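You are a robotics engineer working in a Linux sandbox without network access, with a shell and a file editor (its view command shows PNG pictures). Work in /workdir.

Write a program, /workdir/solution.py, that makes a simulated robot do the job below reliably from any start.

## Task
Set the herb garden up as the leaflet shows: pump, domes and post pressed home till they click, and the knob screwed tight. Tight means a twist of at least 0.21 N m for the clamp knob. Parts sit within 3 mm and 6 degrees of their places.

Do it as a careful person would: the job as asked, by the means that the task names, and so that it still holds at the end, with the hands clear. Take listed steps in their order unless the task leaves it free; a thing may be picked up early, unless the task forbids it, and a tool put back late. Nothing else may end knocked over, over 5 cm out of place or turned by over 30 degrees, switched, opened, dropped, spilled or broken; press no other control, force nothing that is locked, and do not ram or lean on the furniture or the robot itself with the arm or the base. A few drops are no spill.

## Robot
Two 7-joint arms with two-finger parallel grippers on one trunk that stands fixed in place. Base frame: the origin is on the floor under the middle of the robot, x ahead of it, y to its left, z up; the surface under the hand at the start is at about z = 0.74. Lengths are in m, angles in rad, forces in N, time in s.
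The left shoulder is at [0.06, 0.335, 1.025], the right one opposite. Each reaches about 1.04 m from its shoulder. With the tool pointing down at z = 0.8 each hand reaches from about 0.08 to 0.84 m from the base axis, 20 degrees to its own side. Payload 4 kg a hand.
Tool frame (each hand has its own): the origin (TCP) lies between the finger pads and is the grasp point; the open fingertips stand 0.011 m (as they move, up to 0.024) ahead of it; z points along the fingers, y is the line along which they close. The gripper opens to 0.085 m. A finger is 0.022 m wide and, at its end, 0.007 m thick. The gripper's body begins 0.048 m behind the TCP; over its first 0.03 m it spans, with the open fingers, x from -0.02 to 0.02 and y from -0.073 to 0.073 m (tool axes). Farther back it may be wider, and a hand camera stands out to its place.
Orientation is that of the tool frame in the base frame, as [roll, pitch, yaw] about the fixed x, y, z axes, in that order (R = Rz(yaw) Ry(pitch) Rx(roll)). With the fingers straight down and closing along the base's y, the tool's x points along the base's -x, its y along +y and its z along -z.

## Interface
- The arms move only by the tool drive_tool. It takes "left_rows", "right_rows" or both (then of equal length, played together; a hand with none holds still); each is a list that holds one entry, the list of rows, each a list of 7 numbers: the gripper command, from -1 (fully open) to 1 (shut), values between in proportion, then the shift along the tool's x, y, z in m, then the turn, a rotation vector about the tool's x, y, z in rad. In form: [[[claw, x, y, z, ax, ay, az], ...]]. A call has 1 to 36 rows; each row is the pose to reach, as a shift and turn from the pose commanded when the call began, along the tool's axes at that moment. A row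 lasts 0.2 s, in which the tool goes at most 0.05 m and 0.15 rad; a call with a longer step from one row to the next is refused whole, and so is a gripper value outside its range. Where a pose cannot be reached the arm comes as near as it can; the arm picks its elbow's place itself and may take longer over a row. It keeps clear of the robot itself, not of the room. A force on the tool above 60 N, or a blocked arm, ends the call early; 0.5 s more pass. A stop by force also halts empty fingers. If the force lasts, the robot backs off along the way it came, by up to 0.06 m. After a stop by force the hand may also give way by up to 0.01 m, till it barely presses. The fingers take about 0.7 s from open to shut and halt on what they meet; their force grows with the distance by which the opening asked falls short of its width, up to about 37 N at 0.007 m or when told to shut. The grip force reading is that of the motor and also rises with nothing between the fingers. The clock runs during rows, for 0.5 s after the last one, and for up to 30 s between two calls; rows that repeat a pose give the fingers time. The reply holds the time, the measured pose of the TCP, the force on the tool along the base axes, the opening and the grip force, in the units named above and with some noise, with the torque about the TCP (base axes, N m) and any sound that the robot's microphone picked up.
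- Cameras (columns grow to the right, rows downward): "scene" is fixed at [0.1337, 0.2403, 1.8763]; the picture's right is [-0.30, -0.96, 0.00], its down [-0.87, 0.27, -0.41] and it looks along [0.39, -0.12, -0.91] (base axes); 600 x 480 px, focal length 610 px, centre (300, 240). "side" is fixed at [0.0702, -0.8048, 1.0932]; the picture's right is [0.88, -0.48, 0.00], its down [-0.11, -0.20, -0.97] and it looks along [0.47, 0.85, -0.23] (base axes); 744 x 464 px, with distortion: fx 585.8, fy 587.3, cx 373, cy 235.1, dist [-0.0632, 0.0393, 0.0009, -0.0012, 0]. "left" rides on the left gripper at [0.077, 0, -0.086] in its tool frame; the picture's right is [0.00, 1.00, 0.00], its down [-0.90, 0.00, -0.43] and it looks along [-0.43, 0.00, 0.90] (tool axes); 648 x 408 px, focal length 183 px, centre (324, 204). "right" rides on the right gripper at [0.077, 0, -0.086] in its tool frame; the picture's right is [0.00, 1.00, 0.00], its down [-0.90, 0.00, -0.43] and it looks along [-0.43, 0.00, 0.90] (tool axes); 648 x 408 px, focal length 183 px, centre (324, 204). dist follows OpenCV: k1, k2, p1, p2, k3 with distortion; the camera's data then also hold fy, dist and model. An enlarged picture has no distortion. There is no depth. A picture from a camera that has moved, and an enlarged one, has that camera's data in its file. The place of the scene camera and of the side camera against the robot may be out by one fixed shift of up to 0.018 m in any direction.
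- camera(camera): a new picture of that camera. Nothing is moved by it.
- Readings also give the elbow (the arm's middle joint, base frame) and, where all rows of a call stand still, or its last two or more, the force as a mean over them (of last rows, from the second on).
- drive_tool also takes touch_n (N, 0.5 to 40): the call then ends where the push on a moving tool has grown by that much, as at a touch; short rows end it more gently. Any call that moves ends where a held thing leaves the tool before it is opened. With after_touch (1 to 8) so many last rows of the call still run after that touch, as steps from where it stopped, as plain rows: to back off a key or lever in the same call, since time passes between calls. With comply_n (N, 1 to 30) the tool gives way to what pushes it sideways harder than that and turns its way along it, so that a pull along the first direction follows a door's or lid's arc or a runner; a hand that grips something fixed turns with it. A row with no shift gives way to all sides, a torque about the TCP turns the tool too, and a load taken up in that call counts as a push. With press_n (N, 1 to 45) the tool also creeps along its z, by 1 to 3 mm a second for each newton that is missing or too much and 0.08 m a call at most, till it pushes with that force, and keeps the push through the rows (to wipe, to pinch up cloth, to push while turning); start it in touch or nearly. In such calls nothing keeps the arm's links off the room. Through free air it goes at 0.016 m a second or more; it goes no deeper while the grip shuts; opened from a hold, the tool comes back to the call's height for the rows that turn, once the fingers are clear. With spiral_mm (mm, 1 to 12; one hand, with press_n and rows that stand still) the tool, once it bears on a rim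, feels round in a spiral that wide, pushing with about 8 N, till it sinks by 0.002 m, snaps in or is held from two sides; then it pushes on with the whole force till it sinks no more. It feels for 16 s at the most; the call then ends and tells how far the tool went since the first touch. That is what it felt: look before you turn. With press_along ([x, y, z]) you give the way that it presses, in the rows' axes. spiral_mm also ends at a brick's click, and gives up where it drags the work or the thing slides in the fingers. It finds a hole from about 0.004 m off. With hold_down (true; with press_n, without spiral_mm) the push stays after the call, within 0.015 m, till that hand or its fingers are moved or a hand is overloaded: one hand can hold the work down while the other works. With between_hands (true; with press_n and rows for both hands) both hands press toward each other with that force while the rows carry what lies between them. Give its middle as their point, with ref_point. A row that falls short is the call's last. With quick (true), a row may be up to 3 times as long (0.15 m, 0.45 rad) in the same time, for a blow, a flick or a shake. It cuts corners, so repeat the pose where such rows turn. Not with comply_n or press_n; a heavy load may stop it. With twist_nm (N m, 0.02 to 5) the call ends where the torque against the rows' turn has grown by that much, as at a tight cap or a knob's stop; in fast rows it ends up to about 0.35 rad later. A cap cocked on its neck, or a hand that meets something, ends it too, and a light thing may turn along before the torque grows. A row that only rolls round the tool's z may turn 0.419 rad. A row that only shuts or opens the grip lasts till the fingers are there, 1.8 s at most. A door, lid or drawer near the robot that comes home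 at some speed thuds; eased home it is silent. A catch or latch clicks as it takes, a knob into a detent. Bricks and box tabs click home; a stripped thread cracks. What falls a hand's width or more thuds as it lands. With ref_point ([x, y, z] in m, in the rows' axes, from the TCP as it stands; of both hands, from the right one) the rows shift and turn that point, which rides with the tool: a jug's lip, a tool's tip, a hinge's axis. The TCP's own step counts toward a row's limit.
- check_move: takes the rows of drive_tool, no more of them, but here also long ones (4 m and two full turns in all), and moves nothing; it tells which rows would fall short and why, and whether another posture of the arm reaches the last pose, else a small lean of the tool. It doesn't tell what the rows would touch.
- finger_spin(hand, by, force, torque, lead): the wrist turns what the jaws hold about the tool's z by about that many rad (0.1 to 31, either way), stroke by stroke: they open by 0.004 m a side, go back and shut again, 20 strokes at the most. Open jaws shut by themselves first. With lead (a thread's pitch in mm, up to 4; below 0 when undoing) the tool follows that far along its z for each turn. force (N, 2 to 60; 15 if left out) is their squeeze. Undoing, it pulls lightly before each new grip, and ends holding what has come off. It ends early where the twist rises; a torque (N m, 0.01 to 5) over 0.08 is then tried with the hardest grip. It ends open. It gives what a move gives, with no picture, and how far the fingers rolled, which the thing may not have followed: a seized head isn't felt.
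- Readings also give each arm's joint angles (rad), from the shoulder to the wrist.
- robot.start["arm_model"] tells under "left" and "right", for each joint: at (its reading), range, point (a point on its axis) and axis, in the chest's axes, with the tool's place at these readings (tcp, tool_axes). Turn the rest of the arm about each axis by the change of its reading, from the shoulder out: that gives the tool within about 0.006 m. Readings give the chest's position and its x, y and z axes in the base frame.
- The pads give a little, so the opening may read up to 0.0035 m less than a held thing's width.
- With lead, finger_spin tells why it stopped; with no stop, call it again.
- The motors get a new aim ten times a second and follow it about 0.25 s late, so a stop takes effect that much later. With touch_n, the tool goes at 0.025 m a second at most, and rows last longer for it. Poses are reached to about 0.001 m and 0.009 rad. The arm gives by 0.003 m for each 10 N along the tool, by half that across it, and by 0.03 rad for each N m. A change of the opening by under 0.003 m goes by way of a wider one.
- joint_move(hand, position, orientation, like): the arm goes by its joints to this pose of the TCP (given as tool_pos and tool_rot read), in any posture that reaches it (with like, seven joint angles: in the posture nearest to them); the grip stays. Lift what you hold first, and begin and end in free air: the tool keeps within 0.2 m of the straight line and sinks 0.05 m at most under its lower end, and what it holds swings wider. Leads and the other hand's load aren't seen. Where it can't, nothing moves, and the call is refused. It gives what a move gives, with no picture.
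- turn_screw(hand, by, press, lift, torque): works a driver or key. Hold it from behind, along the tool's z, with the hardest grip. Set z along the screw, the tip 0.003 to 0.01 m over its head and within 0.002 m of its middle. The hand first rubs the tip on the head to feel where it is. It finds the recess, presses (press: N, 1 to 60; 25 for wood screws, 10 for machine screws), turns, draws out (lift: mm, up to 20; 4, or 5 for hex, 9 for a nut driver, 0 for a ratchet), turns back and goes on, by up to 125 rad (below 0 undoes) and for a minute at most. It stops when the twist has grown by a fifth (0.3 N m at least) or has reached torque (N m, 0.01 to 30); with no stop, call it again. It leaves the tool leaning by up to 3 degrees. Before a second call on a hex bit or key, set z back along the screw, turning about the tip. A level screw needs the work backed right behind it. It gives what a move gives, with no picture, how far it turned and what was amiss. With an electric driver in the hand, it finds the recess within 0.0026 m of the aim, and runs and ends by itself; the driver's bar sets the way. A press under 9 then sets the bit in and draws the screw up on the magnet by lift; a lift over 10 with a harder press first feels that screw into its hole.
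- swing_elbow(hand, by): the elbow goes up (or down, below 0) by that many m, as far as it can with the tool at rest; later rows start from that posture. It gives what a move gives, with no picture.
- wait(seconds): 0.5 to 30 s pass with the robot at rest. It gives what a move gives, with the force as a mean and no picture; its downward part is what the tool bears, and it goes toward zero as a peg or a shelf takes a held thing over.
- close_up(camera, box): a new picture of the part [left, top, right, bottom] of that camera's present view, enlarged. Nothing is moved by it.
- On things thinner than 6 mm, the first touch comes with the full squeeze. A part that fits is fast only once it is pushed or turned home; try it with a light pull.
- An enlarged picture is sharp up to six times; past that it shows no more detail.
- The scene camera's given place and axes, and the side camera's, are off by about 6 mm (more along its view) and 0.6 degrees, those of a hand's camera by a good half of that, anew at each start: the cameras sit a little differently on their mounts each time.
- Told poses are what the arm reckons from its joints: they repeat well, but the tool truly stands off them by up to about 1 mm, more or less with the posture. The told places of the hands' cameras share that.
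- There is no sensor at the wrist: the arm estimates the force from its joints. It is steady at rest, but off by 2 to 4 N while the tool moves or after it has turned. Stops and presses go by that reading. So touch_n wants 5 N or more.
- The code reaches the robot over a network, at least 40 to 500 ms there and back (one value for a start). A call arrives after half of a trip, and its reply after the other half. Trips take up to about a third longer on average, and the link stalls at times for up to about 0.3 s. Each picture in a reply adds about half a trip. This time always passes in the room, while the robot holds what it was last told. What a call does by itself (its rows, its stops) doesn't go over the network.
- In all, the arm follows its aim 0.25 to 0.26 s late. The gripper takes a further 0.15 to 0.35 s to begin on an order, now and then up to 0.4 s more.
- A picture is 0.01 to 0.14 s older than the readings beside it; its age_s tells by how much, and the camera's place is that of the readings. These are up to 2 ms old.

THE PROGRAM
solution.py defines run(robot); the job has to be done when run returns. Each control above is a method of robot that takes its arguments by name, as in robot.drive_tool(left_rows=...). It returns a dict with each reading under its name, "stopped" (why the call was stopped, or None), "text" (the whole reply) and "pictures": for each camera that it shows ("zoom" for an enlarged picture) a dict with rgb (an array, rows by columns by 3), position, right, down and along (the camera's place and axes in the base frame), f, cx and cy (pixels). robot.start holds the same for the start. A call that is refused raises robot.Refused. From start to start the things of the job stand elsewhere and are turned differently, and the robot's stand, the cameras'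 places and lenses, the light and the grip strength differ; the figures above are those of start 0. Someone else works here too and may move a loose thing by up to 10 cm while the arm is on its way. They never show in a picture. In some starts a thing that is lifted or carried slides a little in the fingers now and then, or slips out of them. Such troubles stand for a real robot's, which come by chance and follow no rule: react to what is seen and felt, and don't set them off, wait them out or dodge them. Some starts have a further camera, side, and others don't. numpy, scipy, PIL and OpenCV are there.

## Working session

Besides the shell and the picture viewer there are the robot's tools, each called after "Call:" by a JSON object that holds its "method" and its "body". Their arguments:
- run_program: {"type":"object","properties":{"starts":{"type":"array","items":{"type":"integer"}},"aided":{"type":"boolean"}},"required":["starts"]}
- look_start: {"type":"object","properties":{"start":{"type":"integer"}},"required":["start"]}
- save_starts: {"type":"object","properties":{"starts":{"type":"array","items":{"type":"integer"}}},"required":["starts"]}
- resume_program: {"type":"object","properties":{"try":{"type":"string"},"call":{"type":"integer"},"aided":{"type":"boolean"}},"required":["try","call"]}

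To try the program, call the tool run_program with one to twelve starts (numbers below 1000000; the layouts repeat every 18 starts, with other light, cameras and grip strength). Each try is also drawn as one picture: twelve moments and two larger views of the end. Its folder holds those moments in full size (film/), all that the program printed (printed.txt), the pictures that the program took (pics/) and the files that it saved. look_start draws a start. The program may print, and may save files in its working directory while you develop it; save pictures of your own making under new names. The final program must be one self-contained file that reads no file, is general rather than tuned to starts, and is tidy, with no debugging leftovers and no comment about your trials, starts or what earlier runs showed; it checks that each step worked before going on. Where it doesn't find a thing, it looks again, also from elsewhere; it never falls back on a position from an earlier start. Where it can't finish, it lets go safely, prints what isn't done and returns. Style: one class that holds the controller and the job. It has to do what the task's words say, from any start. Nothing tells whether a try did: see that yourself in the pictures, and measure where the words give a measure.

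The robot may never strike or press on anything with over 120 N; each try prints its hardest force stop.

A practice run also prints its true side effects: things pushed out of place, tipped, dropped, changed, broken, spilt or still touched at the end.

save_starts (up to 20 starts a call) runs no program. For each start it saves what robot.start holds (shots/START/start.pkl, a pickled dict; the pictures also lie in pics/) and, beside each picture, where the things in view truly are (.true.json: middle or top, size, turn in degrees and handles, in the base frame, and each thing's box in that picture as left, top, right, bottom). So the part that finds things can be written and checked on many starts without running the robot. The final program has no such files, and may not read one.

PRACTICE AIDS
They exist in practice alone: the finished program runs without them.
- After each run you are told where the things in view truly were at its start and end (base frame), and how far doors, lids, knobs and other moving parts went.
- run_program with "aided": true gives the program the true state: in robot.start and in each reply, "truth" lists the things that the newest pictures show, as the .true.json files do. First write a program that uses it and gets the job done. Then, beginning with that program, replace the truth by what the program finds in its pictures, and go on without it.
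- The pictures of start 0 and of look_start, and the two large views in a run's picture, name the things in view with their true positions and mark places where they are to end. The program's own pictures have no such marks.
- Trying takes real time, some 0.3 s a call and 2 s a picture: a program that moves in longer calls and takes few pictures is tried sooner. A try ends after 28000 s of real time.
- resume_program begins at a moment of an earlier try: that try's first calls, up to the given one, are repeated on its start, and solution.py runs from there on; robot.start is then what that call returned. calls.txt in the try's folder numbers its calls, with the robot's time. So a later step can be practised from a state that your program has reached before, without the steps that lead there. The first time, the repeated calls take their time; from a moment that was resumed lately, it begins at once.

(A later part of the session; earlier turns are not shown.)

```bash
        lean = np.arctan2(abs(sine), cosine)
        aside = np.clip(11 * MM - (grip.below - 4 * MM * cosine) / (abs(sine) + 1e-6), 0, 6 * MM)
        depth = np.clip((grip.below - (11 * MM - aside) * abs(sine)) / max(cosine, 0.1), 2 * MM, 14 * MM)
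        tool = tool @ pose((aside * np.sign(sine), 0, depth - fingertip(grip.width)))
        balls = hand_balls(grip.width + WIDER_TO_LEAVE)
        if lean <= grip.lean and clearances(balls[balls[:, 2] < -0.04], tool, [(kind.body, frame)])[0, 1] > 2 * MM:
            tools.append(tool)
            costs.append(grip.cost + lean ** 2 * 24 * MM / grip.below)
    return np.reshape(tools, (-1, 4, 4)), np.array(costs)


def best_transfer(part, targets, obstacles, lift, surcharges=0.0):
    """The cheapest hand, grasp and target with which to bring a part to one of the target poses."""
    options, best = [], None
    for grip in part.kind.grips:
        tools, own = grasps(part.kind, part.frame, grip)
        for hand in SIDES:
            costs = own + effort(hand, tools, grip.width + WIDER_TO_TAKE, obstacles, HOVER)
            options += [(cost, hand, grip, tool) for cost, tool in zip(costs, tools) if np.isfinite(cost)]
    for cost, hand, grip, tool in sorted(options, key=lambda option: option[0]):
        if best and cost >= best.cost:
            break
        hold = inv(tool) @ part.frame
        costs = cost + surcharges + effort(hand, targets @ inv(hold), grip.width + WIDER_TO_LEAVE, obstacles, lift)
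        if costs.min() < (best.cost if best else np.inf):
            best = Record(part=part, hand=hand, grip=grip, hold=hold, target=targets[costs.argmin()], cost=costs.min())
    return best


def turned(frame, count):
    """A pose and its copies, turned evenly about its own z axis."""
    return np.array([frame @ upright((0, 0, 0), 2 * np.pi * k / count) for k in range(count)])


def route(hand, start, goal, balls, obstacles, step):
    """Tool poses from start to goal, round the shoulder and over the obstacles; None if there is no way."""
    shoulder = SHOULDERS[hand] * (1, 1, 0)

    def encode(tool):
        x, y, z = tool[:3, 3] - shoulder
        azimuth, heading = np.arctan2(y, x), heading_of(tool)
        lean = turn_of(inv(tool_pose((0, 0, 0), heading)) @ tool)
        return np.array([np.hypot(x, y), azimuth, z, wrap(heading - azimuth), *lean])

    def decode(state):
        radius, azimuth, z, heading = state[:4]
        position = shoulder + (radius * np.cos(azimuth), radius * np.sin(azimuth), z)
        return tool_pose(position, azimuth + heading) @ pose(turn=state[4:])

    def aloft(state, height, lean):
        state = np.r_[state[:2], max(height, state[2]), state[3], lean * state[4:]]
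        while state[0] > 0.45 and np.isinf(strain(hand, decode(state))[0]):
            state[0] -= 0.01
        return state

    def leg(first, second):
        turn = abs(second[1] + second[3] - first[1] - first[3]) + norm(second[4:] - first[4:])
        length = norm((second - first)[:3] * (1, max(first[0], second[0]), 1))
        count = int(max(length / step, turn / 0.13) + 0.999)
        return [decode(first + (second - first) * k / count) for k in range(1, count + 1)]

    first, last = encode(start), encode(goal)
    wanted = 0.8 * clearances(balls, [start, goal], obstacles).min(axis=0)
    best, least_lack = None, 10 * MM
    for height, lean in product(np.arange(max(first[2], last[2]), 1.3, 0.03), (1, 0)):
        states = [first, aloft(first, height, lean), aloft(last, height, lean), last]
        tools = [tool for pair in zip(states, states[1:]) for tool in leg(*pair)] + [goal]
        lack = np.max(wanted - clearances(balls, tools, obstacles).min(axis=0))
        if lack < least_lack and np.isfinite(strain(hand, tools[2:])).all():
            best, least_lack = tools, lack
            if lack <= MM:
                break
    return best
E
cat > src/50_robot.py <<'E'


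# ---------------------------------------------------------------- the controller and the job

class Gardener:
    """Drives the arms and builds the garden. A setback is raised as a RuntimeError and tried again."""

    def __init__(self, robot):
        self.robot = robot
        self.reading = robot.start
        self.openings = dict.fromkeys(SIDES, 0.0)
        self.mounts = dict.fromkeys([*SIDES, "scene"], np.eye(4))
        self.things = []            # what stands on the table, each with its kind and its frame
        self.load = None            # the transfer whose part is in the fingers
        self.clicked = False
        first, *self.to_do = leaflet_steps()
        self.built = [first]
        self.kinds = dict(KINDS)    # here the tank's kind grows with what is built into it
        self.tight = False

    # ------------------------------------------------------------ moving

    def tool(self, hand):
        turn = Rotation.from_euler("xyz", self.reading[f"{hand}_tool_rot"]).as_rotvec()
        return pose(self.reading[f"{hand}_tool_pos"], turn)

    def width(self, hand):
        return self.reading[f"{hand}_grip_width"]

    def miss(self, hand, goal):
        """How far the tool is from a pose, with a turn counted at a lever of 0.1 m."""
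        error = inv(self.tool(hand)) @ goal
        return max(norm(error[:3, 3]), 0.1 * norm(turn_of(error)))

    def drive(self, hand, tools, **options):
        """Takes the tool through the poses; tells why it was stopped, if it was."""
        claw = 1 - 2 * min(self.openings[hand], WIDEST) / WIDEST
        for first in range(0, len(tools), 36):
            batch = tools[first:first + 36]
            rows = np.array([(claw, *move[:3, 3], *turn_of(move)) for move in inv(self.tool(hand)) @ batch])
            self.reading = self.robot.drive_tool(**{f"{hand}_rows": [rows.tolist()]}, **options)
            self.clicked |= any(sound in str(self.reading.get("heard")) for sound in ("snap", "click"))
            if self.load and self.width(self.load.hand) < self.load.grip.width - 8 * MM:
                name, self.load = self.load.part.kind.name, None
                raise RuntimeError(f"the {name} slipped out of the fingers")
            if self.reading["stopped"]:
                return self.reading["stopped"]
            if self.miss(hand, batch[-1]) > 0.02:
                return "out of reach"
        return None

    def grip(self, hand, opening):
        self.openings[hand] = opening
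        self.drive(hand, [self.tool(hand)])
        self.drive(hand, [self.tool(hand)] * 2)

    def feel(self, hand, goal, force, step=5 * MM):
        """Goes straight and slowly toward a pose; tells whether a push of that force ended the move."""
        return bool(self.drive(hand, between(self.tool(hand), goal, step), touch_n=force))

    def shift(self, hand, goal):
        """Goes straight to a pose nearby, through free air."""
        for _ in range(2):
            stopped = self.drive(hand, between(self.tool(hand), goal, 0.015))
            if not stopped:
                return
        raise RuntimeError(f"the {hand} hand was stopped: {stopped}")

    def trim(self, hand, goal, tolerance=0.3 * MM):
        for _ in range(4):
            if self.miss(hand, goal) > tolerance:
                self.shift(hand, goal)

    def travel(self, hand, goal):
        """Goes to a pose by a way that clears everything, once the other hand has stood back."""
        for other in SIDES:
            if other != hand and self.miss(other, self.parking(other)) > 0.02:
                self.go(other, self.parking(other))
        self.go(hand, goal)

    def go(self, hand, goal):
        load = self.load if self.load and self.load.hand == hand else None
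        balls = hand_balls(load.grip.width if load else self.openings[hand], load)
        tools = route(hand, self.tool(hand), goal, balls, self.bodies(), 0.03 if load else 0.04)
        stopped = self.drive(hand, tools) if tools else "no free way"
        if stopped:
            raise RuntimeError(f"the {hand} hand did not get through: {stopped}")

    @staticmethod
    def parking(hand):
        return tool_pose((0.2, 0.6 * SIDES[hand], 1.1), 1.1 * SIDES[hand])

    def park(self):
        for hand in SIDES:
            if self.miss(hand, self.parking(hand)) > 0.02:
                self.go(hand, self.parking(hand))

    def straighten(self, hand):
        """Lifts the hand above everything and brings the arm to its plain posture, elbow up."""
        home = tool_pose((0.42, 0.36 * SIDES[hand], 1.12), 0)
        self.shift(hand, raised(self.tool(hand), max(1.1 - self.tool(hand)[2, 3], 0)))
        orientation = Rotation.from_matrix(home[:3, :3]).as_euler("xyz")
        self.reading = self.robot.joint_move(hand=hand, position=home[:3, 3].tolist(),
                                             orientation=orientation.tolist(), like=ELBOW_UP)

    # ------------------------------------------------------------ looking

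    def named(self, name):
        return [thing for thing in self.things if thing.kind.name == name]

    @property
    def tank(self):
        if not self.named("tank"):
            raise RuntimeError("the tank is not in sight")
        return self.named("tank")[0]

    def bodies(self, *without):
        return [(thing.kind.body, thing.frame) for thing in self.things
                if not any(thing is other for other in without)]

    def forget(self, *things):
        self.things = [thing for thing in self.things if not any(thing is other for other in things)]

    def look(self, hand, points=None, margin=15):
        """A view from the hand's camera, enlarged round the points if there are any."""
        if points is None:
            picture = self.robot.camera(camera=hand)["pictures"][hand]
        else:
            lens = self.robot.start["pictures"][hand]
            size = np.array(np.shape(lens["rgb"])[1::-1])
            local = carry(inv(self.tool(hand) @ HAND_CAMERA @ self.mounts[hand]), points)
            pixels = lens["f"] * local[:, :2] / np.maximum(local[:, 2:], MM) + (lens["cx"], lens["cy"])
            low, high = np.clip([pixels.min(axis=0) - margin, pixels.max(axis=0) + margin], 0, size)
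            half = size / 2 * max(*(high - low) / size, 1 / 6)
            middle = np.clip((low + high) / 2, half, size - half)
            window = np.rint([*(middle - half), *(middle + half)]).astype(int).tolist()
            picture = self.robot.close_up(camera=hand, box=window)["pictures"]["zoom"]
        view = make_view(picture, self.mounts[hand])
        view.tool = view.frame @ inv(HAND_CAMERA @ self.mounts[hand])
        view.covers = [(gripper(round(self.width(hand), 3)), view.tool)]
        return view

    def scene_picture(self):
        """The scene camera's picture at twice its size, pieced together, with both arms out of the way."""
        self.park()
        whole = self.robot.camera(camera="scene")["pictures"]["scene"]
        height, width = np.array(np.shape(whole["rgb"])[:2]) // 2
        rgb = cv2.resize(np.asarray(whole["rgb"], np.float32), None, fx=2, fy=2)
        for left, top in product((0, width), (0, height)):
            window = np.array([left, top, left + width, top + height]).tolist()
            tile = self.robot.close_up(camera="scene", box=window)["pictures"]["zoom"]["rgb"]
            tile = cv2.resize(np.asarray(tile, np.float32), (2 * width, 2 * height))
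            quarter = rgb[2 * top:2 * (top + height), 2 * left:2 * (left + width)]
            quarter[:] = tile * np.median((quarter + 1) / (tile + 1), axis=(0, 1))
        return {**whole, "rgb": rgb, **{key: 2 * whole[key] for key in ("f", "cx", "cy")}}

    def lookouts(self):
        """Views of the table, each with the area that it shows well: the scene, then from the hands."""
        yield make_view(self.scene_picture(), self.mounts["scene"]), WORK_AREA
        for y, (x, tilt) in product((-0.3, -0.05, 0.2, 0.5), ((0.42, 0.2), (0.66, 0.6))):
            hand = "left" if y > 0 else "right"
            self.travel(hand, tool_pose((x, y, 1.02), 0, tilt))
            yield self.look(hand), area_round((x + 0.2 * tilt, y), 0.25)

    def missing(self, names=KINDS):
        """For each kind of which some are unaccounted for, how many."""
        away = [step.kind.name for step in self.built[1:]] + ([self.load.part.kind.name] if self.load else [])
        counts = {name: KINDS[name].count - away.count(name) - len(self.named(name)) for name in names}
        return {name: count for name, count in counts.items() if count > 0}

    def check_things(self, view):
        """Measures again what the view shows well and forgets what is gone."""
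        for thing in [thing for thing in self.things if thing.kind.grips]:
            among = covered(view, self.bodies(thing))
            sharp = norm(thing.frame[:3, 3] - view.eye) / view.f < 1.8 * MM
            if sharp and colour_share(among, thing.kind, thing.frame)[1] > 0.75:
                thing.frame, score = settle(among, thing.kind, thing.frame, 12 * MM)
                if score < STILL_THERE:
                    self.forget(thing)

    def find_missing(self, view, area, names=KINDS):
        for name, count in self.missing(names).items():
            kind = self.kinds[name]
            if name == "post":
                self.find_packed_post(view, area)
                continue
            for frame, _ in search(covered(view, self.bodies()), kind, resting_poses(kind), area, count):
                self.things.append(Record(kind=kind, frame=frame))

    def find_packed_post(self, view, area):
        among = covered(view, self.bodies(*self.named("block")))
        for frame, _ in search(among, PACKED_POST, resting_poses(PACKED_POST), area):
            self.forget(*self.named("block"))
            self.things += [Record(kind=EMPTY_BLOCK, frame=frame), Record(kind=KINDS["post"], frame=frame @ IN_BLOCK)]

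    def survey(self, names=KINDS):
        """Looks from one place after another until everything is accounted for."""
        lookouts = self.lookouts()
        while self.missing(names):
            view, area = next(lookouts, (None, None))
            if view is None:
                raise RuntimeError("not found: " + ", ".join(self.missing(names)))
            self.check_things(view)
            self.find_missing(view, area, names)

    def calibrate_hand(self, hand):
        """Finds how the hand's camera sits, from its shut fingers and from three views of the tank."""
        x, y, _ = self.tank.frame[:3, 3] - SHOULDERS[hand]
        bearing = upright(SHOULDERS[hand] * (1, 1, 0), np.arctan2(y, x))
        radius = min(np.hypot(x, y) - 0.1, 0.58)
        sightings = []
        for side in (SIDES[hand], 0, -SIDES[hand]):
            self.travel(hand, bearing @ tool_pose((radius, 0.07 * side, 1.05), 1.3 * side, 0 if side else 0.6))
            view = self.look(hand, carry(self.tank.frame, TANK.corners), margin=30)
            nearby = area_round(self.tank.frame[:2, 3], 0.07)
            for frame, _ in search(view, self.tank.kind, resting_poses(self.tank.kind), nearby):
                self.tank.frame = frame
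                sightings.append((view, TANK, fit([view], TANK, frame, [0.01] * 3 + [0.015] * 3)[0], None))
        view = self.look(hand, carry(self.tool(hand), SHUT_FINGERS.corners))
        view.covers = [(KNUCKLES, view.tool)]
        seen, _ = fit([view], SHUT_FINGERS, view.tool, [0.012] * 3 + [0.006] * 3, tolerance=0.15 * MM)
        mount, tank, error = solve_mount(sightings + [(view, SHUT_FINGERS, seen, view.tool)], self.tank.frame)
        if len(sightings) < 2 or error > 0.004:
            raise RuntimeError(f"the views of the {hand} camera do not agree")
        self.mounts[hand] = mount
        self.tank.frame = upright((*tank[:2, 3], TABLE), yaw_of(tank))

    def calibrate(self):
        """Finds how all three cameras sit on their mounts, and then where everything stands."""
        self.things, self.mounts = [], dict.fromkeys(self.mounts, np.eye(4))
        for hand in SIDES:
            self.straighten(hand)
        self.survey(("leaflet", "tank"))
        for hand in SIDES:
            self.calibrate_hand(hand)
        picture = self.scene_picture()
        view, nearby = make_view(picture), area_round(self.tank.frame[:2, 3], 0.07)
        for frame, _ in search(view, self.tank.kind, resting_poses(self.tank.kind), nearby):
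            sight = pose(frame[:3, 3], turn_of(view.frame))
            seen, _ = fit([view], TANK, frame, [0.015, 0.015, 0.04] + [0.01] * 3, sight, 1.2 * MM)
            self.mounts["scene"] = solve_mount([(view, TANK, seen, self.tank.frame)])[0]
        self.things = [self.tank]
        self.find_missing(make_view(picture, self.mounts["scene"]), WORK_AREA)

    # ------------------------------------------------------------ handling parts

    def take(self, transfer):
        """Looks at the part from above and grips it; False if things have moved, so that the plan is void."""
        hand, part = transfer.hand, transfer.part
        self.openings[hand] = transfer.grip.width + WIDER_TO_TAKE
        self.travel(hand, raised(part.frame @ inv(transfer.hold), HOVER))
        view, planned = self.look(hand), part.frame
        self.check_things(view)
        if self.missing() or norm((part.frame - planned)[:3, 3]) > 6 * MM:
            self.find_missing(view, area_round(planned[:2, 3], 0.2))
            return False
        goal = part.frame @ inv(transfer.hold)
        self.shift(hand, raised(goal, HOVER - 10 * MM))
        blocked = self.feel(hand, raised(goal, 5 * MM), 12) or self.feel(hand, goal, 12, 2 * MM)
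        if not blocked:
            self.trim(hand, goal, 0.6 * MM)
            self.grip(hand, 0)
        if blocked or abs(self.width(hand) - transfer.grip.width) > 3.5 * MM:
            self.let_go(hand, transfer.grip.width + WIDER_TO_TAKE)
            self.forget(part)
            raise RuntimeError(f"the fingers did not get hold of the {part.kind.name}")
        return True

    def lift(self, transfer):
        self.load = transfer
        self.forget(transfer.part)
        self.shift(transfer.hand, raised(self.tool(transfer.hand), HOVER))

    def let_go(self, hand, opening, height=HOVER):
        self.load = None
        self.grip(hand, opening)
        self.shift(hand, raised(self.tool(hand), height))

    def measure_load(self, view):
        """Finds how the part sits in the fingers; it may have slid, or turned between the pads."""
        load = self.load
        frame = view.tool @ load.hold
        pivot = pose(carry(frame, load.grip.point), turn_of(view.tool))
        fits = [fit([view], load.part.kind.body, frame, (slide, 0.5 * MM, sink, 0.015, turn, 0.015), pivot, 0.4 * MM)
                for slide, sink, turn in ((1.5 * MM, 0.5 * MM, 0.03), (8 * MM, 8 * MM, 0.3))]
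        frame, score = fits[1] if fits[1][1] > fits[0][1] + 0.05 else fits[0]
        if score > STILL_THERE:
            load.hold = inv(view.tool) @ frame

    def spare_places(self, kind, obstacles):
        """Upright poses on the table with room all round, and a surcharge for those that one arm can't reach."""
        spots = np.array(list(product(*(np.arange(low, high, 0.03) for low, high in SPARE_AREA), [TABLE])))
        surcharges = 20 * np.maximum(norm(np.abs(spots[:, :2]) + (-0.06, 0.335), axis=1) - 0.6, 0)
        yaws = 1 if kind.symmetry == ROUND else 12
        places = np.vstack([turned(pose(spot), yaws) for spot in spots])
        balls = np.pad(kind.body.points[::len(kind.body.points) // 80 + 1], ((0, 0), (0, 1)), constant_values=0.015)
        room = clearances(balls, places, obstacles)[:, 1:].min(axis=1, initial=AMPLE)
        surcharges = np.repeat(surcharges, yaws) + 2 * excess(room, AMPLE, 0)
        best = [i for i in np.argsort(surcharges)[:10 * yaws] if np.isfinite(surcharges[i])]
        if not best:
            raise RuntimeError(f"there is no room to set the {kind.name} down")
        return np.vstack([turned(places[i], 12 // yaws) for i in best]), np.repeat(surcharges[best], 12 // yaws)

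    def move_aside(self, part, keep_free=()):
        """Stands a part on a free place from which it is easy to take."""
        obstacles = self.bodies(part)
        places, surcharges = self.spare_places(part.kind, obstacles + list(keep_free))
        transfer = best_transfer(part, places, obstacles, HOVER, surcharges)
        if not transfer:
            raise RuntimeError(f"no hand can get at the {part.kind.name}")
        if self.take(transfer):
            self.lift(transfer)
            self.set_down(transfer.target)

    def set_down(self, place=None):
        """Stands the held part on the table, on the given place or on the handiest free one."""
        load, hand = self.load, self.load.hand
        if place is None:
            places, surcharges = self.spare_places(load.part.kind, self.bodies())
            costs = effort(hand, places @ inv(load.hold), load.grip.width + WIDER_TO_LEAVE, self.bodies(), HOVER)
            place = places[np.argmin(costs + surcharges)]
        self.travel(hand, raised(place @ inv(load.hold), HOVER))
        self.measure_load(self.look(hand, carry(self.tool(hand) @ load.hold, load.part.kind.body.corners)))
        goal = place @ inv(load.hold)
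        self.shift(hand, raised(goal, 20 * MM))
        self.feel(hand, raised(goal, -6 * MM), 7, 2 * MM)
        load.part.frame = place
        self.things.append(load.part)
        self.let_go(hand, load.grip.width + WIDER_TO_TAKE)

    # ------------------------------------------------------------ the tank

    def within_reach(self, hand, frame, points):
        """Whether upright fingers easily get to the points of a tank that stands at that pose."""
        wrists = carry(frame, points) + WRIST_TO_TCP * UP
        return norm(wrists - SHOULDERS[hand], axis=1).max() < 0.715

    def plan_pull(self, hand, points):
        """The shortest slide of the tank that brings the points within reach, and the parts in its way."""
        tank, options = self.tank, []
        others = [(thing, carry(thing.frame, thing.kind.body.points[::5])) for thing in self.things if thing is not tank]
        for angle in np.radians(np.arange(90, 271, 10)):
            way = [shifted(tank.frame, length * np.array([np.cos(angle), np.sin(angle), 0]))
                   for length in np.arange(0, 0.3, 0.01)]
            count = next((k + 2 for k, frame in enumerate(way) if self.within_reach(hand, frame, points)), 0)
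            in_way = []
            for thing, outline in others if count else ():
                gaps = [distance_to(TANK, frame, outline).min() for frame in way[:count]]
                if min(gaps) < min(12 * MM, gaps[0] - 2 * MM):
                    in_way.append(thing)
            if count and all(thing.kind.grips for thing in in_way):
                cost = 0.01 * count + sum(0.05 + thing.kind.body.radius for thing in in_way)
                options.append((cost + 0.01 * abs(angle - np.pi), way[:count], in_way))
        if not options:
            raise RuntimeError("the tank can't be brought within reach")
        return min(options, key=lambda option: option[0])[1:]

    def pull_tank(self, hand, points):
        """One move toward having the tank within reach: clears a part out of its way, or slides it nearer."""
        tank = self.tank
        way, in_way = self.plan_pull(hand, points)
        if in_way:
            self.move_aside(in_way[0], [(TANK, frame) for frame in way[::-2]])
            return
        transfer = best_transfer(tank, np.array(way[-1:]), self.bodies(tank), HOVER)
        if not transfer:
            raise RuntimeError("no hand can get at the tank")
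        if self.take(transfer):
            hand = transfer.hand
            self.feel(hand, shifted(self.tool(hand), (way[-1] - way[0])[:3, 3]), 30)
            tank.frame = shifted(tank.frame, (self.tool(hand) @ transfer.hold - tank.frame)[:3, 3] * (1, 1, 0))
            self.let_go(hand, transfer.grip.width + WIDER_TO_TAKE)
            self.check_things(self.look(hand))

    # ------------------------------------------------------------ seating parts

    def viewpoint(self, step, seat):
        """A tool pose above and beside the seat from which the camera sees past the held part to it."""
        load, tank = self.load, self.tank.frame
        rim = carry(tank @ step.host.seat, step.host.kind.body.points)
        rim = rim[distance_to(step.kind.body, tank @ seat, rim) < 8 * MM]
        above = raised(tank @ seat @ inv(load.hold), step.lift)
        offsets = np.vstack([ring(radius, 0, count=12) for radius in (20, 45, 75)])
        tools = np.array([shifted(above, offset) for offset in offsets])
        gaps = clearances(hand_balls(load.grip.width, load), tools, self.bodies()).min(axis=1)
        costs = 0.1 * strain(load.hand, tools) + 0.1 * excess(gaps, 12 * MM, 5 * MM) + 4 * norm(offsets, axis=1)
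        for k, tool in enumerate(tools):
            seen, eye = rim, (tool @ HAND_CAMERA)[:3, 3]
            for cover in [(step.kind.body, tool @ load.hold), (gripper(load.grip.width), tool)] + self.bodies():
                seen = seen[~hidden(*cover, seen, eye)]
            costs[k] -= len(seen) / len(rim)
        return (tools[costs.argmin()] if np.isfinite(costs.min()) else above), rim

    def measure_seat(self, view, step):
        """The tank's pose as the step's seat has it: the part that bears the seat has some play."""
        tank, host = self.tank, step.host
        tank.frame, score = settle(covered(view, self.bodies(tank)), tank.kind, tank.frame, 8 * MM, whole=False)
        if score < STILL_THERE:
            self.forget(tank)
            raise RuntimeError("the tank is not where it was")
        if host.host is None:
            return tank.frame
        rest = [(other.kind.body, tank.frame @ other.seat) for other in self.built if other is not host]
        play = {"deck": (1.5 * MM, 1.5 * MM, 0, 0, 0, 0.01), "basket": (2 * MM, 2 * MM, 0, 0, 0, 0),
                "post": (0.5 * MM, 0.5 * MM, 0, 0.02, 0.02, 0.02)}[host.kind.name]
        frame, score = fit([covered(view, rest)], host.kind.body, tank.frame @ host.seat, play)
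        return frame @ inv(host.seat) if score > STILL_THERE else tank.frame

    def push_home(self, step, seat):
        """Lowers the held part onto its seat and presses it; tells whether it went home."""
        load, hand = self.load, self.load.hand
        goal = seat @ inv(load.hold)
        self.clicked = False
        for force in (7, 14, 22, 32) if step.kind.clicks else (7, 10):
            self.feel(hand, raised(goal, -(3 + 0.4 * force) * MM), force, 2 * MM)
            gap = (self.tool(hand) - goal)[2, 3]
            if gap < 2 * MM and (self.clicked or not step.kind.clicks):
                return True
            if gap > 4 * MM and force > 7:
                break
        return step.kind.clicks and self.clicked

    def seat_load(self, step):
        """Brings the held part to its seat, with fresh measurements for each try, and leaves it there."""
        load, hand = self.load, self.load.hand
        seat = inv(self.tank.frame) @ load.target
        seat = max(turned(step.seat, step.kind.symmetry), key=lambda copy: np.sum(copy[:3, :3] * seat[:3, :3]))
        for _ in range(3):
            tool, rim = self.viewpoint(step, seat)
            self.travel(hand, tool)
            view = self.look(hand, np.vstack([rim, carry(tool @ load.hold, step.kind.body.corners)]), margin=30)
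            self.measure_load(view)
            target = self.measure_seat(covered(view, [(step.kind.body, view.tool @ load.hold)]), step) @ seat
            goal = target @ inv(load.hold)
            self.trim(hand, raised(goal, step.lift), MM)
            if not self.feel(hand, raised(goal, step.entry), 8):
                self.trim(hand, raised(goal, step.entry))
            if self.push_home(step, target):
                self.let_go(hand, load.grip.width + WIDER_TO_LEAVE, max(step.lift, 0.04))
                return target
            self.shift(hand, raised(goal, step.lift))
        raise RuntimeError(f"the {step.kind.name} does not go onto its seat")

    def check_seated(self, hand, step, target):
        view = self.look(hand, carry(target, step.kind.body.corners), margin=25)
        spread = (1.5 * MM, 1.5 * MM, 6 * MM, 0.08, 0.08, 0.02)
        frame, score = fit([covered(view, self.bodies())], step.kind.body, target, spread)

    def note_built(self, step):
        self.to_do = [other for other in self.to_do if other is not step]
        self.built.append(step)
        closed = any(other.kind.name == "deck" for other in self.built)
        body = joined([(other.kind.body, other.seat) for other in self.built])
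        self.tank.kind = self.kinds["tank"] = kind_of("tank", body, grips=KINDS["tank"].grips[:1 if closed else None])

    def advance(self):
        """One move toward the leaflet's next step: on the tank, on the part's way, or the step itself."""
        self.survey()
        name, tank = self.to_do[0].kind.name, self.tank
        if name in UPRIGHT_WORK:
            carried, points = UPRIGHT_WORK[name]
            hand = "left" if self.named(carried)[0].frame[1, 3] > 0 else "right"
            if not self.within_reach(hand, tank.frame, points):
                self.pull_tank(hand, points)
                return
        step = min((step for step in self.to_do if step.kind.name == name), key=lambda s: (tank.frame @ s.seat)[1, 3])
        part = min(self.named(name), key=lambda thing: thing.frame[1, 3])
        transfer = best_transfer(part, turned(tank.frame @ step.seat, part.kind.symmetry), self.bodies(part), step.lift)
        if not transfer:
            self.move_aside(part)
        elif self.take(transfer):
            self.lift(transfer)
            self.check_seated(transfer.hand, step, self.seat_load(step))
            self.note_built(step)

    def tighten(self):
        """Spins the knob down its stud until the twist is well above what the leaflet asks."""
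        step = self.built[-1]
        knob, grip = self.tank.frame @ step.seat, step.kind.grips[0]
        hand = min(SIDES, key=lambda side: norm(knob[:3, 3] - SHOULDERS[side]))
        x, y, _ = knob[:3, 3] - SHOULDERS[hand]
        grasp = inv(knob) @ tool_pose(knob[:3, 3] + fingertip(grip.width) * UP, np.arctan2(y, x))
        self.openings[hand] = grip.width + WIDER_TO_TAKE
        self.travel(hand, raised(knob @ grasp, 0.035))
        view = self.look(hand, carry(knob, KNOB.corners), margin=30)
        knob, score = settle(view, step.kind, knob, 6 * MM)
        if score < STILL_THERE:
            raise RuntimeError("the knob is not on its stud")
        for _ in range(7):
            self.feel(hand, knob @ grasp, 12)
            self.trim(hand, knob @ grasp)
            self.reading = self.robot.finger_spin(hand=hand, by=25, force=20, torque=TWIST, lead=1.0)
            if "torque" in (self.reading["stopped"] or ""):
                self.tight = True
                break
        self.let_go(hand, self.openings[hand], 0.03)

    # ------------------------------------------------------------ the job

    def run(self):
        self.calibrate()
        for _ in range(40):
            try:
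                if self.load:
                    self.set_down()
                if self.to_do:
                    self.advance()
                elif not self.tight:
                    self.tighten()
            except (RuntimeError, self.robot.Refused) as setback:
                print("Setback:", setback)
                self.setbacks = getattr(self, 'setbacks', 0) + 1
                if self.setbacks > 3:
                    break
        self.park()


def run(robot):
    Gardener(robot).run()
E
python - <<'E'
import re
p='/workdir/src/20_parts.py'; s=open(p).read()
a=s.index('def leaflet_steps'); b=s.index('def fingertip')
s=s[:a]+'''def leaflet_steps():
    """Each part's seat in the tank's axes, with the step that bears it.

    At the height of entry over its seat a part is about to meet it; at that of lift it clears all the rest.
    """
    def step(name, position, host, entry, lift):
        return Record(kind=KINDS[name], seat=pose(np.array(position) * MM), host=host, entry=entry * MM, lift=lift * MM)

    tank = step("tank", (0, 0, 0), None, 0, 0)
    pump, deck = step("pump", (-37.5, 0, 8), tank, 11, 87), step("deck", (0, 0, 68), tank, 17, 32)
    baskets = [step("basket", (x, 0, 44), deck, 22, 66) for x in HOLES]
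    plugs = [step("plug", (x, 0, 48), basket, 36, 80) for x, basket in zip(HOLES, baskets)]
    domes = [step("dome", (x, 0, 83), basket, 16, 55) for x, basket in zip(HOLES, baskets)]
    post = step("post", (0, SOCKET, 45), tank, 40, 93)
    hood, knob = step("hood", (0, 0, 215), post, 24, 50), step("knob", (0, SOCKET, 241), post, 11, 22)
    return [tank, pump, deck, *baskets, *plugs, *domes, post, hood, knob]


# Before these steps, the hand that carries that part must reach these points of the tank with upright fingers.
UPRIGHT_WORK = {"pump": ("deck", np.array([(0, 0, 125)]) * MM),
                "post": ("hood", np.array([(0, 37, 290), (0, SOCKET, 300)]) * MM)}


'''+s[b:]
open(p,'w').write(s)
p='/workdir/src/00_head.py'; s=open(p).read()
s=s.replace('\nPROFILE =','TWIST = 0.3                 # N m on the knob, with a margin over the 0.21 that counts as tight\n\nPROFILE =')
open(p,'w').write(s)
p='/workdir/src/30_vision.py'; s=open(p).read()
s=s.replace('''def tones_of''','''def covered(view, bodies):
    """The same view with further bodies that hide what is behind them."""
    return Record(**{**vars(view), "covers": view.covers + bodies})


def tones_of''')
s=s.replace('landmark=None):','landmark=np.eye(4)):').replace('''    """The error of a camera's mount, and the bearing error that remains, from sightings of bodies.''','''    """The error of a camera's mount, the landmark's pose and the bearing error that remains.''')
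s=s.replace('''    return pose(result.x[:3], result.x[3:6]), norm(result.fun[:-12]) / len(sightings) ** 0.5''','''    x, error = result.x, norm(result.fun[:-12]) / len(sightings) ** 0.5
    return pose(x[:3], x[3:6]), landmark @ pose(x[6:9], x[9:]), error''')
open(p,'w').write(s)
p='/workdir/src/40_search.py'; s=open(p).read()
s=s.replace('def free_pixels(view, known):','def free_pixels(view):').replace('none of the known bodies','none of its covers').replace('for body, frame in known:','for body, frame in view.covers:').replace('free_pixels(view, known)','free_pixels(view)')
s=s.replace('area, known, ','area, ').replace('list(known)','list(view.covers)').replace('clear of the known bodies',"clear of the view's covers")
s=s.replace('def settle(view, kind, frame, reach):','def settle(view, kind, frame, reach, whole=True):').replace('* min(in_sight / 0.6, 1)','* (min(in_sight / 0.6, 1) if whole else 1)')
s=s.replace('''def spaced_best''','''def resting_poses(kind):
    """The poses in which such a thing may stand at the table's origin; the leaflet faces the robot."""
    if kind.name == "leaflet":
        return [upright(TABLE * UP, yaw) for yaw in np.radians(np.arange(-120, -59, 5))]
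    return turned_copies(kind, pose(TABLE * UP))


def area_round(middle, reach):
    return np.clip(np.add.outer(middle, (-reach, reach)), WORK_AREA[:, :1], WORK_AREA[:, 1:])


def spaced_best''')
open(p,'w').write(s)
E
cat > devtail.py <<'E'


# ======================= dev logging =======================
import sys, time, functools
np.set_printoptions(precision=3, suppress=True, linewidth=200)
_G = {'truth': [], 'n': 0}
def _p(f): return '[%.1f %.1f %.1f|y%.1f l%.1f]' % (*(f[:3, 3] / MM), np.degrees(yaw_of(f)), np.degrees(lean_of(f)))
def _d(f): return '(%.1f %.1f %.1f|%.1f %.1f %.1f)' % (*(f[:3, 3] / MM), *np.degrees(turn_of(f)))
def _true(name, body, f):
    if name == 'tank': body = TANK
    c = carry(f, body.middle); L = [t for t in _G['truth'] if t['name'].split()[-1] == name]
    if not L: return ''
    t = min(L, key=lambda t: norm(c - t['centre'])); e = (c - t['centre']) / MM; k = KINDS[name].symmetry if name in KINDS else 4
    return ' ERR(%.1f %.1f %.1f%s tilt%s)' % (*e, ' y%.1f' % np.degrees(wrap((yaw_of(f) - np.radians(t['yaw'])) * k) / k) if k < ROUND else '', t['tilt'])
class _R:
    def __init__(s, r): s._r = r; s.start = r.start; s.Refused = r.Refused
    def __getattr__(s, n):
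        def f(**kw):
            r = getattr(s._r, n)(**kw); _G['n'] += 1
            if r.get('pictures'): _G['truth'] = r.get('truth', []); _G['pic'] = _G['n']
            if 'time' in r: _G['t'] = r['time']
            if n not in ('camera', 'close_up'):
                h = kw.get('hand') or [k[:-5] for k in kw if k.endswith('_rows')][0]
                x = [l[:150] for l in r['text'].split('\n') if not l.startswith(('left_', 'right_', 'time', 'chest')) and 'joints allow' not in l]
                print('      #%d t%.1f %s %s' % (_G['n'], r['time'], h[0], n[:5]), len(kw.get(h + '_rows', [[]])[0]), kw.get('touch_n', ''), r[h + '_tool_pos'], 'F', r[h + '_contact_force'], 'w', r[h + '_grip_width'], 'q', np.round(r[h + '_joint angles'], 1), *x)
            return r
        return f
def _wrap(name, before=None, after=None):
    fn = getattr(Gardener, name)
    def g(self, *a, **k):
        c = before(self, *a) if before else None
        r = fn(self, *a, **k)
        if after: after(self, r, c, *a)
        return r
    setattr(Gardener, name, g)
_names = {id(v): k for k, v in list(globals().items()) if isinstance(v, Record) and hasattr(v, 'solids')}
_fit, _settle, _search, _bt, _sm = fit, settle, search, best_transfer, solve_mount
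def fit(views, body, frame, *a, **k):
    r = _fit(views, body, frame, *a, **k); n = _names.get(id(body), 'tank').lower()
    if not _G.get('quiet'): print('   fit', n, 'pic', _G.get('pic'), '%.2f' % r[1], _d(inv(frame) @ r[0]), _true(n, body, r[0]))
    return r
def settle(view, kind, frame, *a, **k):
    q = _G.get('quiet'); _G['quiet'] = 1; r = _settle(view, kind, frame, *a, **k); _G['quiet'] = q
    if not q: print('   settle', kind.name, 'pic', _G.get('pic'), '%.2f' % r[1], 'col %.2f %.2f' % colour_share(view, kind, r[0]), _d(inv(frame) @ r[0]), _true(kind.name, kind.body, r[0]))
    return r
def search(view, kind, *a, **k):
    t = time.process_time(); _G['quiet'] = 1; r = _search(view, kind, *a, **k); _G['quiet'] = 0
    print('   search', kind.name, 'pic', _G.get('pic'), *['%.2f%s' % (s, _p(f)) for f, s in r], '%.1fs' % (time.process_time() - t)); return r
def best_transfer(part, *a):
    t = time.process_time(); r = _bt(part, *a)
    if r:
        g = part.frame @ inv(r.hold); e = r.target @ inv(r.hold)
        print('  PLAN', part.kind.name, _p(part.frame), r.hand, 'grip', r.grip.point / MM, 'head %.0f>%.0f tilt %.0f>%.0f' % tuple(np.degrees([heading_of(g), heading_of(e), np.arcsin(g[2, 0]), np.arcsin(e[2, 0])])), 'to', _p(r.target), 'cost %.1f %.1fs' % (r.cost, time.process_time() - t), '#%d' % _G['n'])
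    else: print('  PLAN', part.kind.name, _p(part.frame), 'NONE')
    return r
def solve_mount(*a):
    r = _sm(*a); print('  MOUNT', _d(r[0]), 'err %.2f' % (r[2] * 1000)); return r
_wrap('push_home', None, lambda s, r, c, step, seat, *a: print('  PUSH', step.kind.name, r, 'click', s.clicked, 'off', _d(inv(seat) @ s.tool(s.load.hand) @ s.load.hold), '#%d t%.0f' % (_G['n'], _G['t'])))
_wrap('trim', None, lambda s, r, c, hand, goal, *a: print('     trim', _d(inv(goal) @ s.tool(hand))))
_wrap('take', None, lambda s, r, c, t: print('  TAKE', r, 'w %.1f' % (s.width(t.hand) / MM)))
def run(robot):
    out = sys.stdout; sys.stdout = open('log.txt', 'w', buffering=1)
    g = Gardener(_R(robot))
    try: g.run()
    finally: print('END left', [s.kind.name for s in g.to_do], 'tight', g.tight, 'cpu %.0f' % time.process_time()); sys.stdout = out
E
cat > build.sh <<'E'
#!/bin/sh
cd /workdir; cat src/*.py > solution.py; [ "$1" = dev ] && cat devtail.py >> solution.py; python -c "import solution" && wc -l solution.py
E
chmod +x build.sh; ./build.sh dev; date
```

```text
1351 solution.py
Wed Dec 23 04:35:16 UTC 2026
```

Call:
{"method": "run_program", "body": {"starts": [4], "aided": true}}

```text
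start 4: the program ran to its end; ended at 1070 s after 545 calls; force stops 0; side effects: none; picture: runs/012_start4/film.png
truly, at the start (base frame, m): herb garden tank middle [0.721, 0.081, 0.78], turned -83.0 degrees; planting deck middle [0.494, 0.424, 0.746], turned 83.0 degrees; net basket middle [0.571, -0.081, 0.765], turned 51.0 degrees; basil seed plug middle [0.721, -0.219, 0.769], turned -113.0 degrees; net basket middle [0.4, -0.235, 0.765], turned -59.0 degrees; basil seed plug middle [0.485, -0.266, 0.769], turned -157.0 degrees; net basket middle [0.772, -0.346, 0.765], turned -14.0 degrees; basil seed plug middle [0.913, -0.213, 0.769], turned 77.0 degrees; grow light hood middle [0.695, 0.447, 0.75], turned -109.0 degrees; water pump middle [0.526, 0.118, 0.755], turned 94.0 degrees; grow dome middle [0.444, 0.128, 0.76], turned 174.0 degrees; grow dome middle [0.466, -0.121, 0.76], turned -38.0 degrees; grow dome middle [0.782, -0.106, 0.76], turned -39.0 degrees; lamp post middle [0.802, 0.273, 0.847], turned -96.0 degrees; clamp knob middle [0.535, 0.215, 0.75], turned 137.0 degrees
truly, at the end (base frame, m): herb garden tank middle [0.577, 0.057, 0.78], turned -83.0 degrees; planting deck middle [0.56, 0.054, 0.814], turned 97.0 degrees; net basket middle [0.552, 0.129, 0.809], turned -2.0 degrees; basil seed plug middle [0.559, 0.056, 0.817], turned -61.0 degrees; net basket middle [0.559, 0.055, 0.809], turned -82.0 degrees; basil seed plug middle [0.568, -0.02, 0.817], turned -105.0 degrees; net basket middle [0.569, -0.021, 0.809], turned -6.0 degrees; basil seed plug middle [0.553, 0.13, 0.817], turned 83.0 degrees; grow light hood middle [0.589, 0.058, 0.965], turned -84.0 degrees; water pump middle [0.555, 0.092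, 0.763], turned 96.0 degrees; grow dome middle [0.552, 0.129, 0.843], turned 166.0 degrees; grow dome middle [0.569, -0.021, 0.843], turned -46.0 degrees; grow dome middle [0.559, 0.055, 0.843], turned -16.0 degrees; lamp post middle [0.625, 0.062, 0.887], turned -83.0 degrees; clamp knob middle [0.625, 0.062, 0.985], turned 39.0 degrees
```

```bash
cd /workdir && ls && wc -l src/*.py devtail.py
```

```text
base0.py
build.sh
dev.py
devtail.py
exp1.py
exp2.py
pics
runs
shots
solution.py
src
start0
tools
v
   39 src/00_head.py
  144 src/10_geometry.py
  103 src/20_parts.py
  171 src/30_vision.py
  166 src/40_search.py
  144 src/45_plan.py
  519 src/50_robot.py
   65 devtail.py
 1351 total
```

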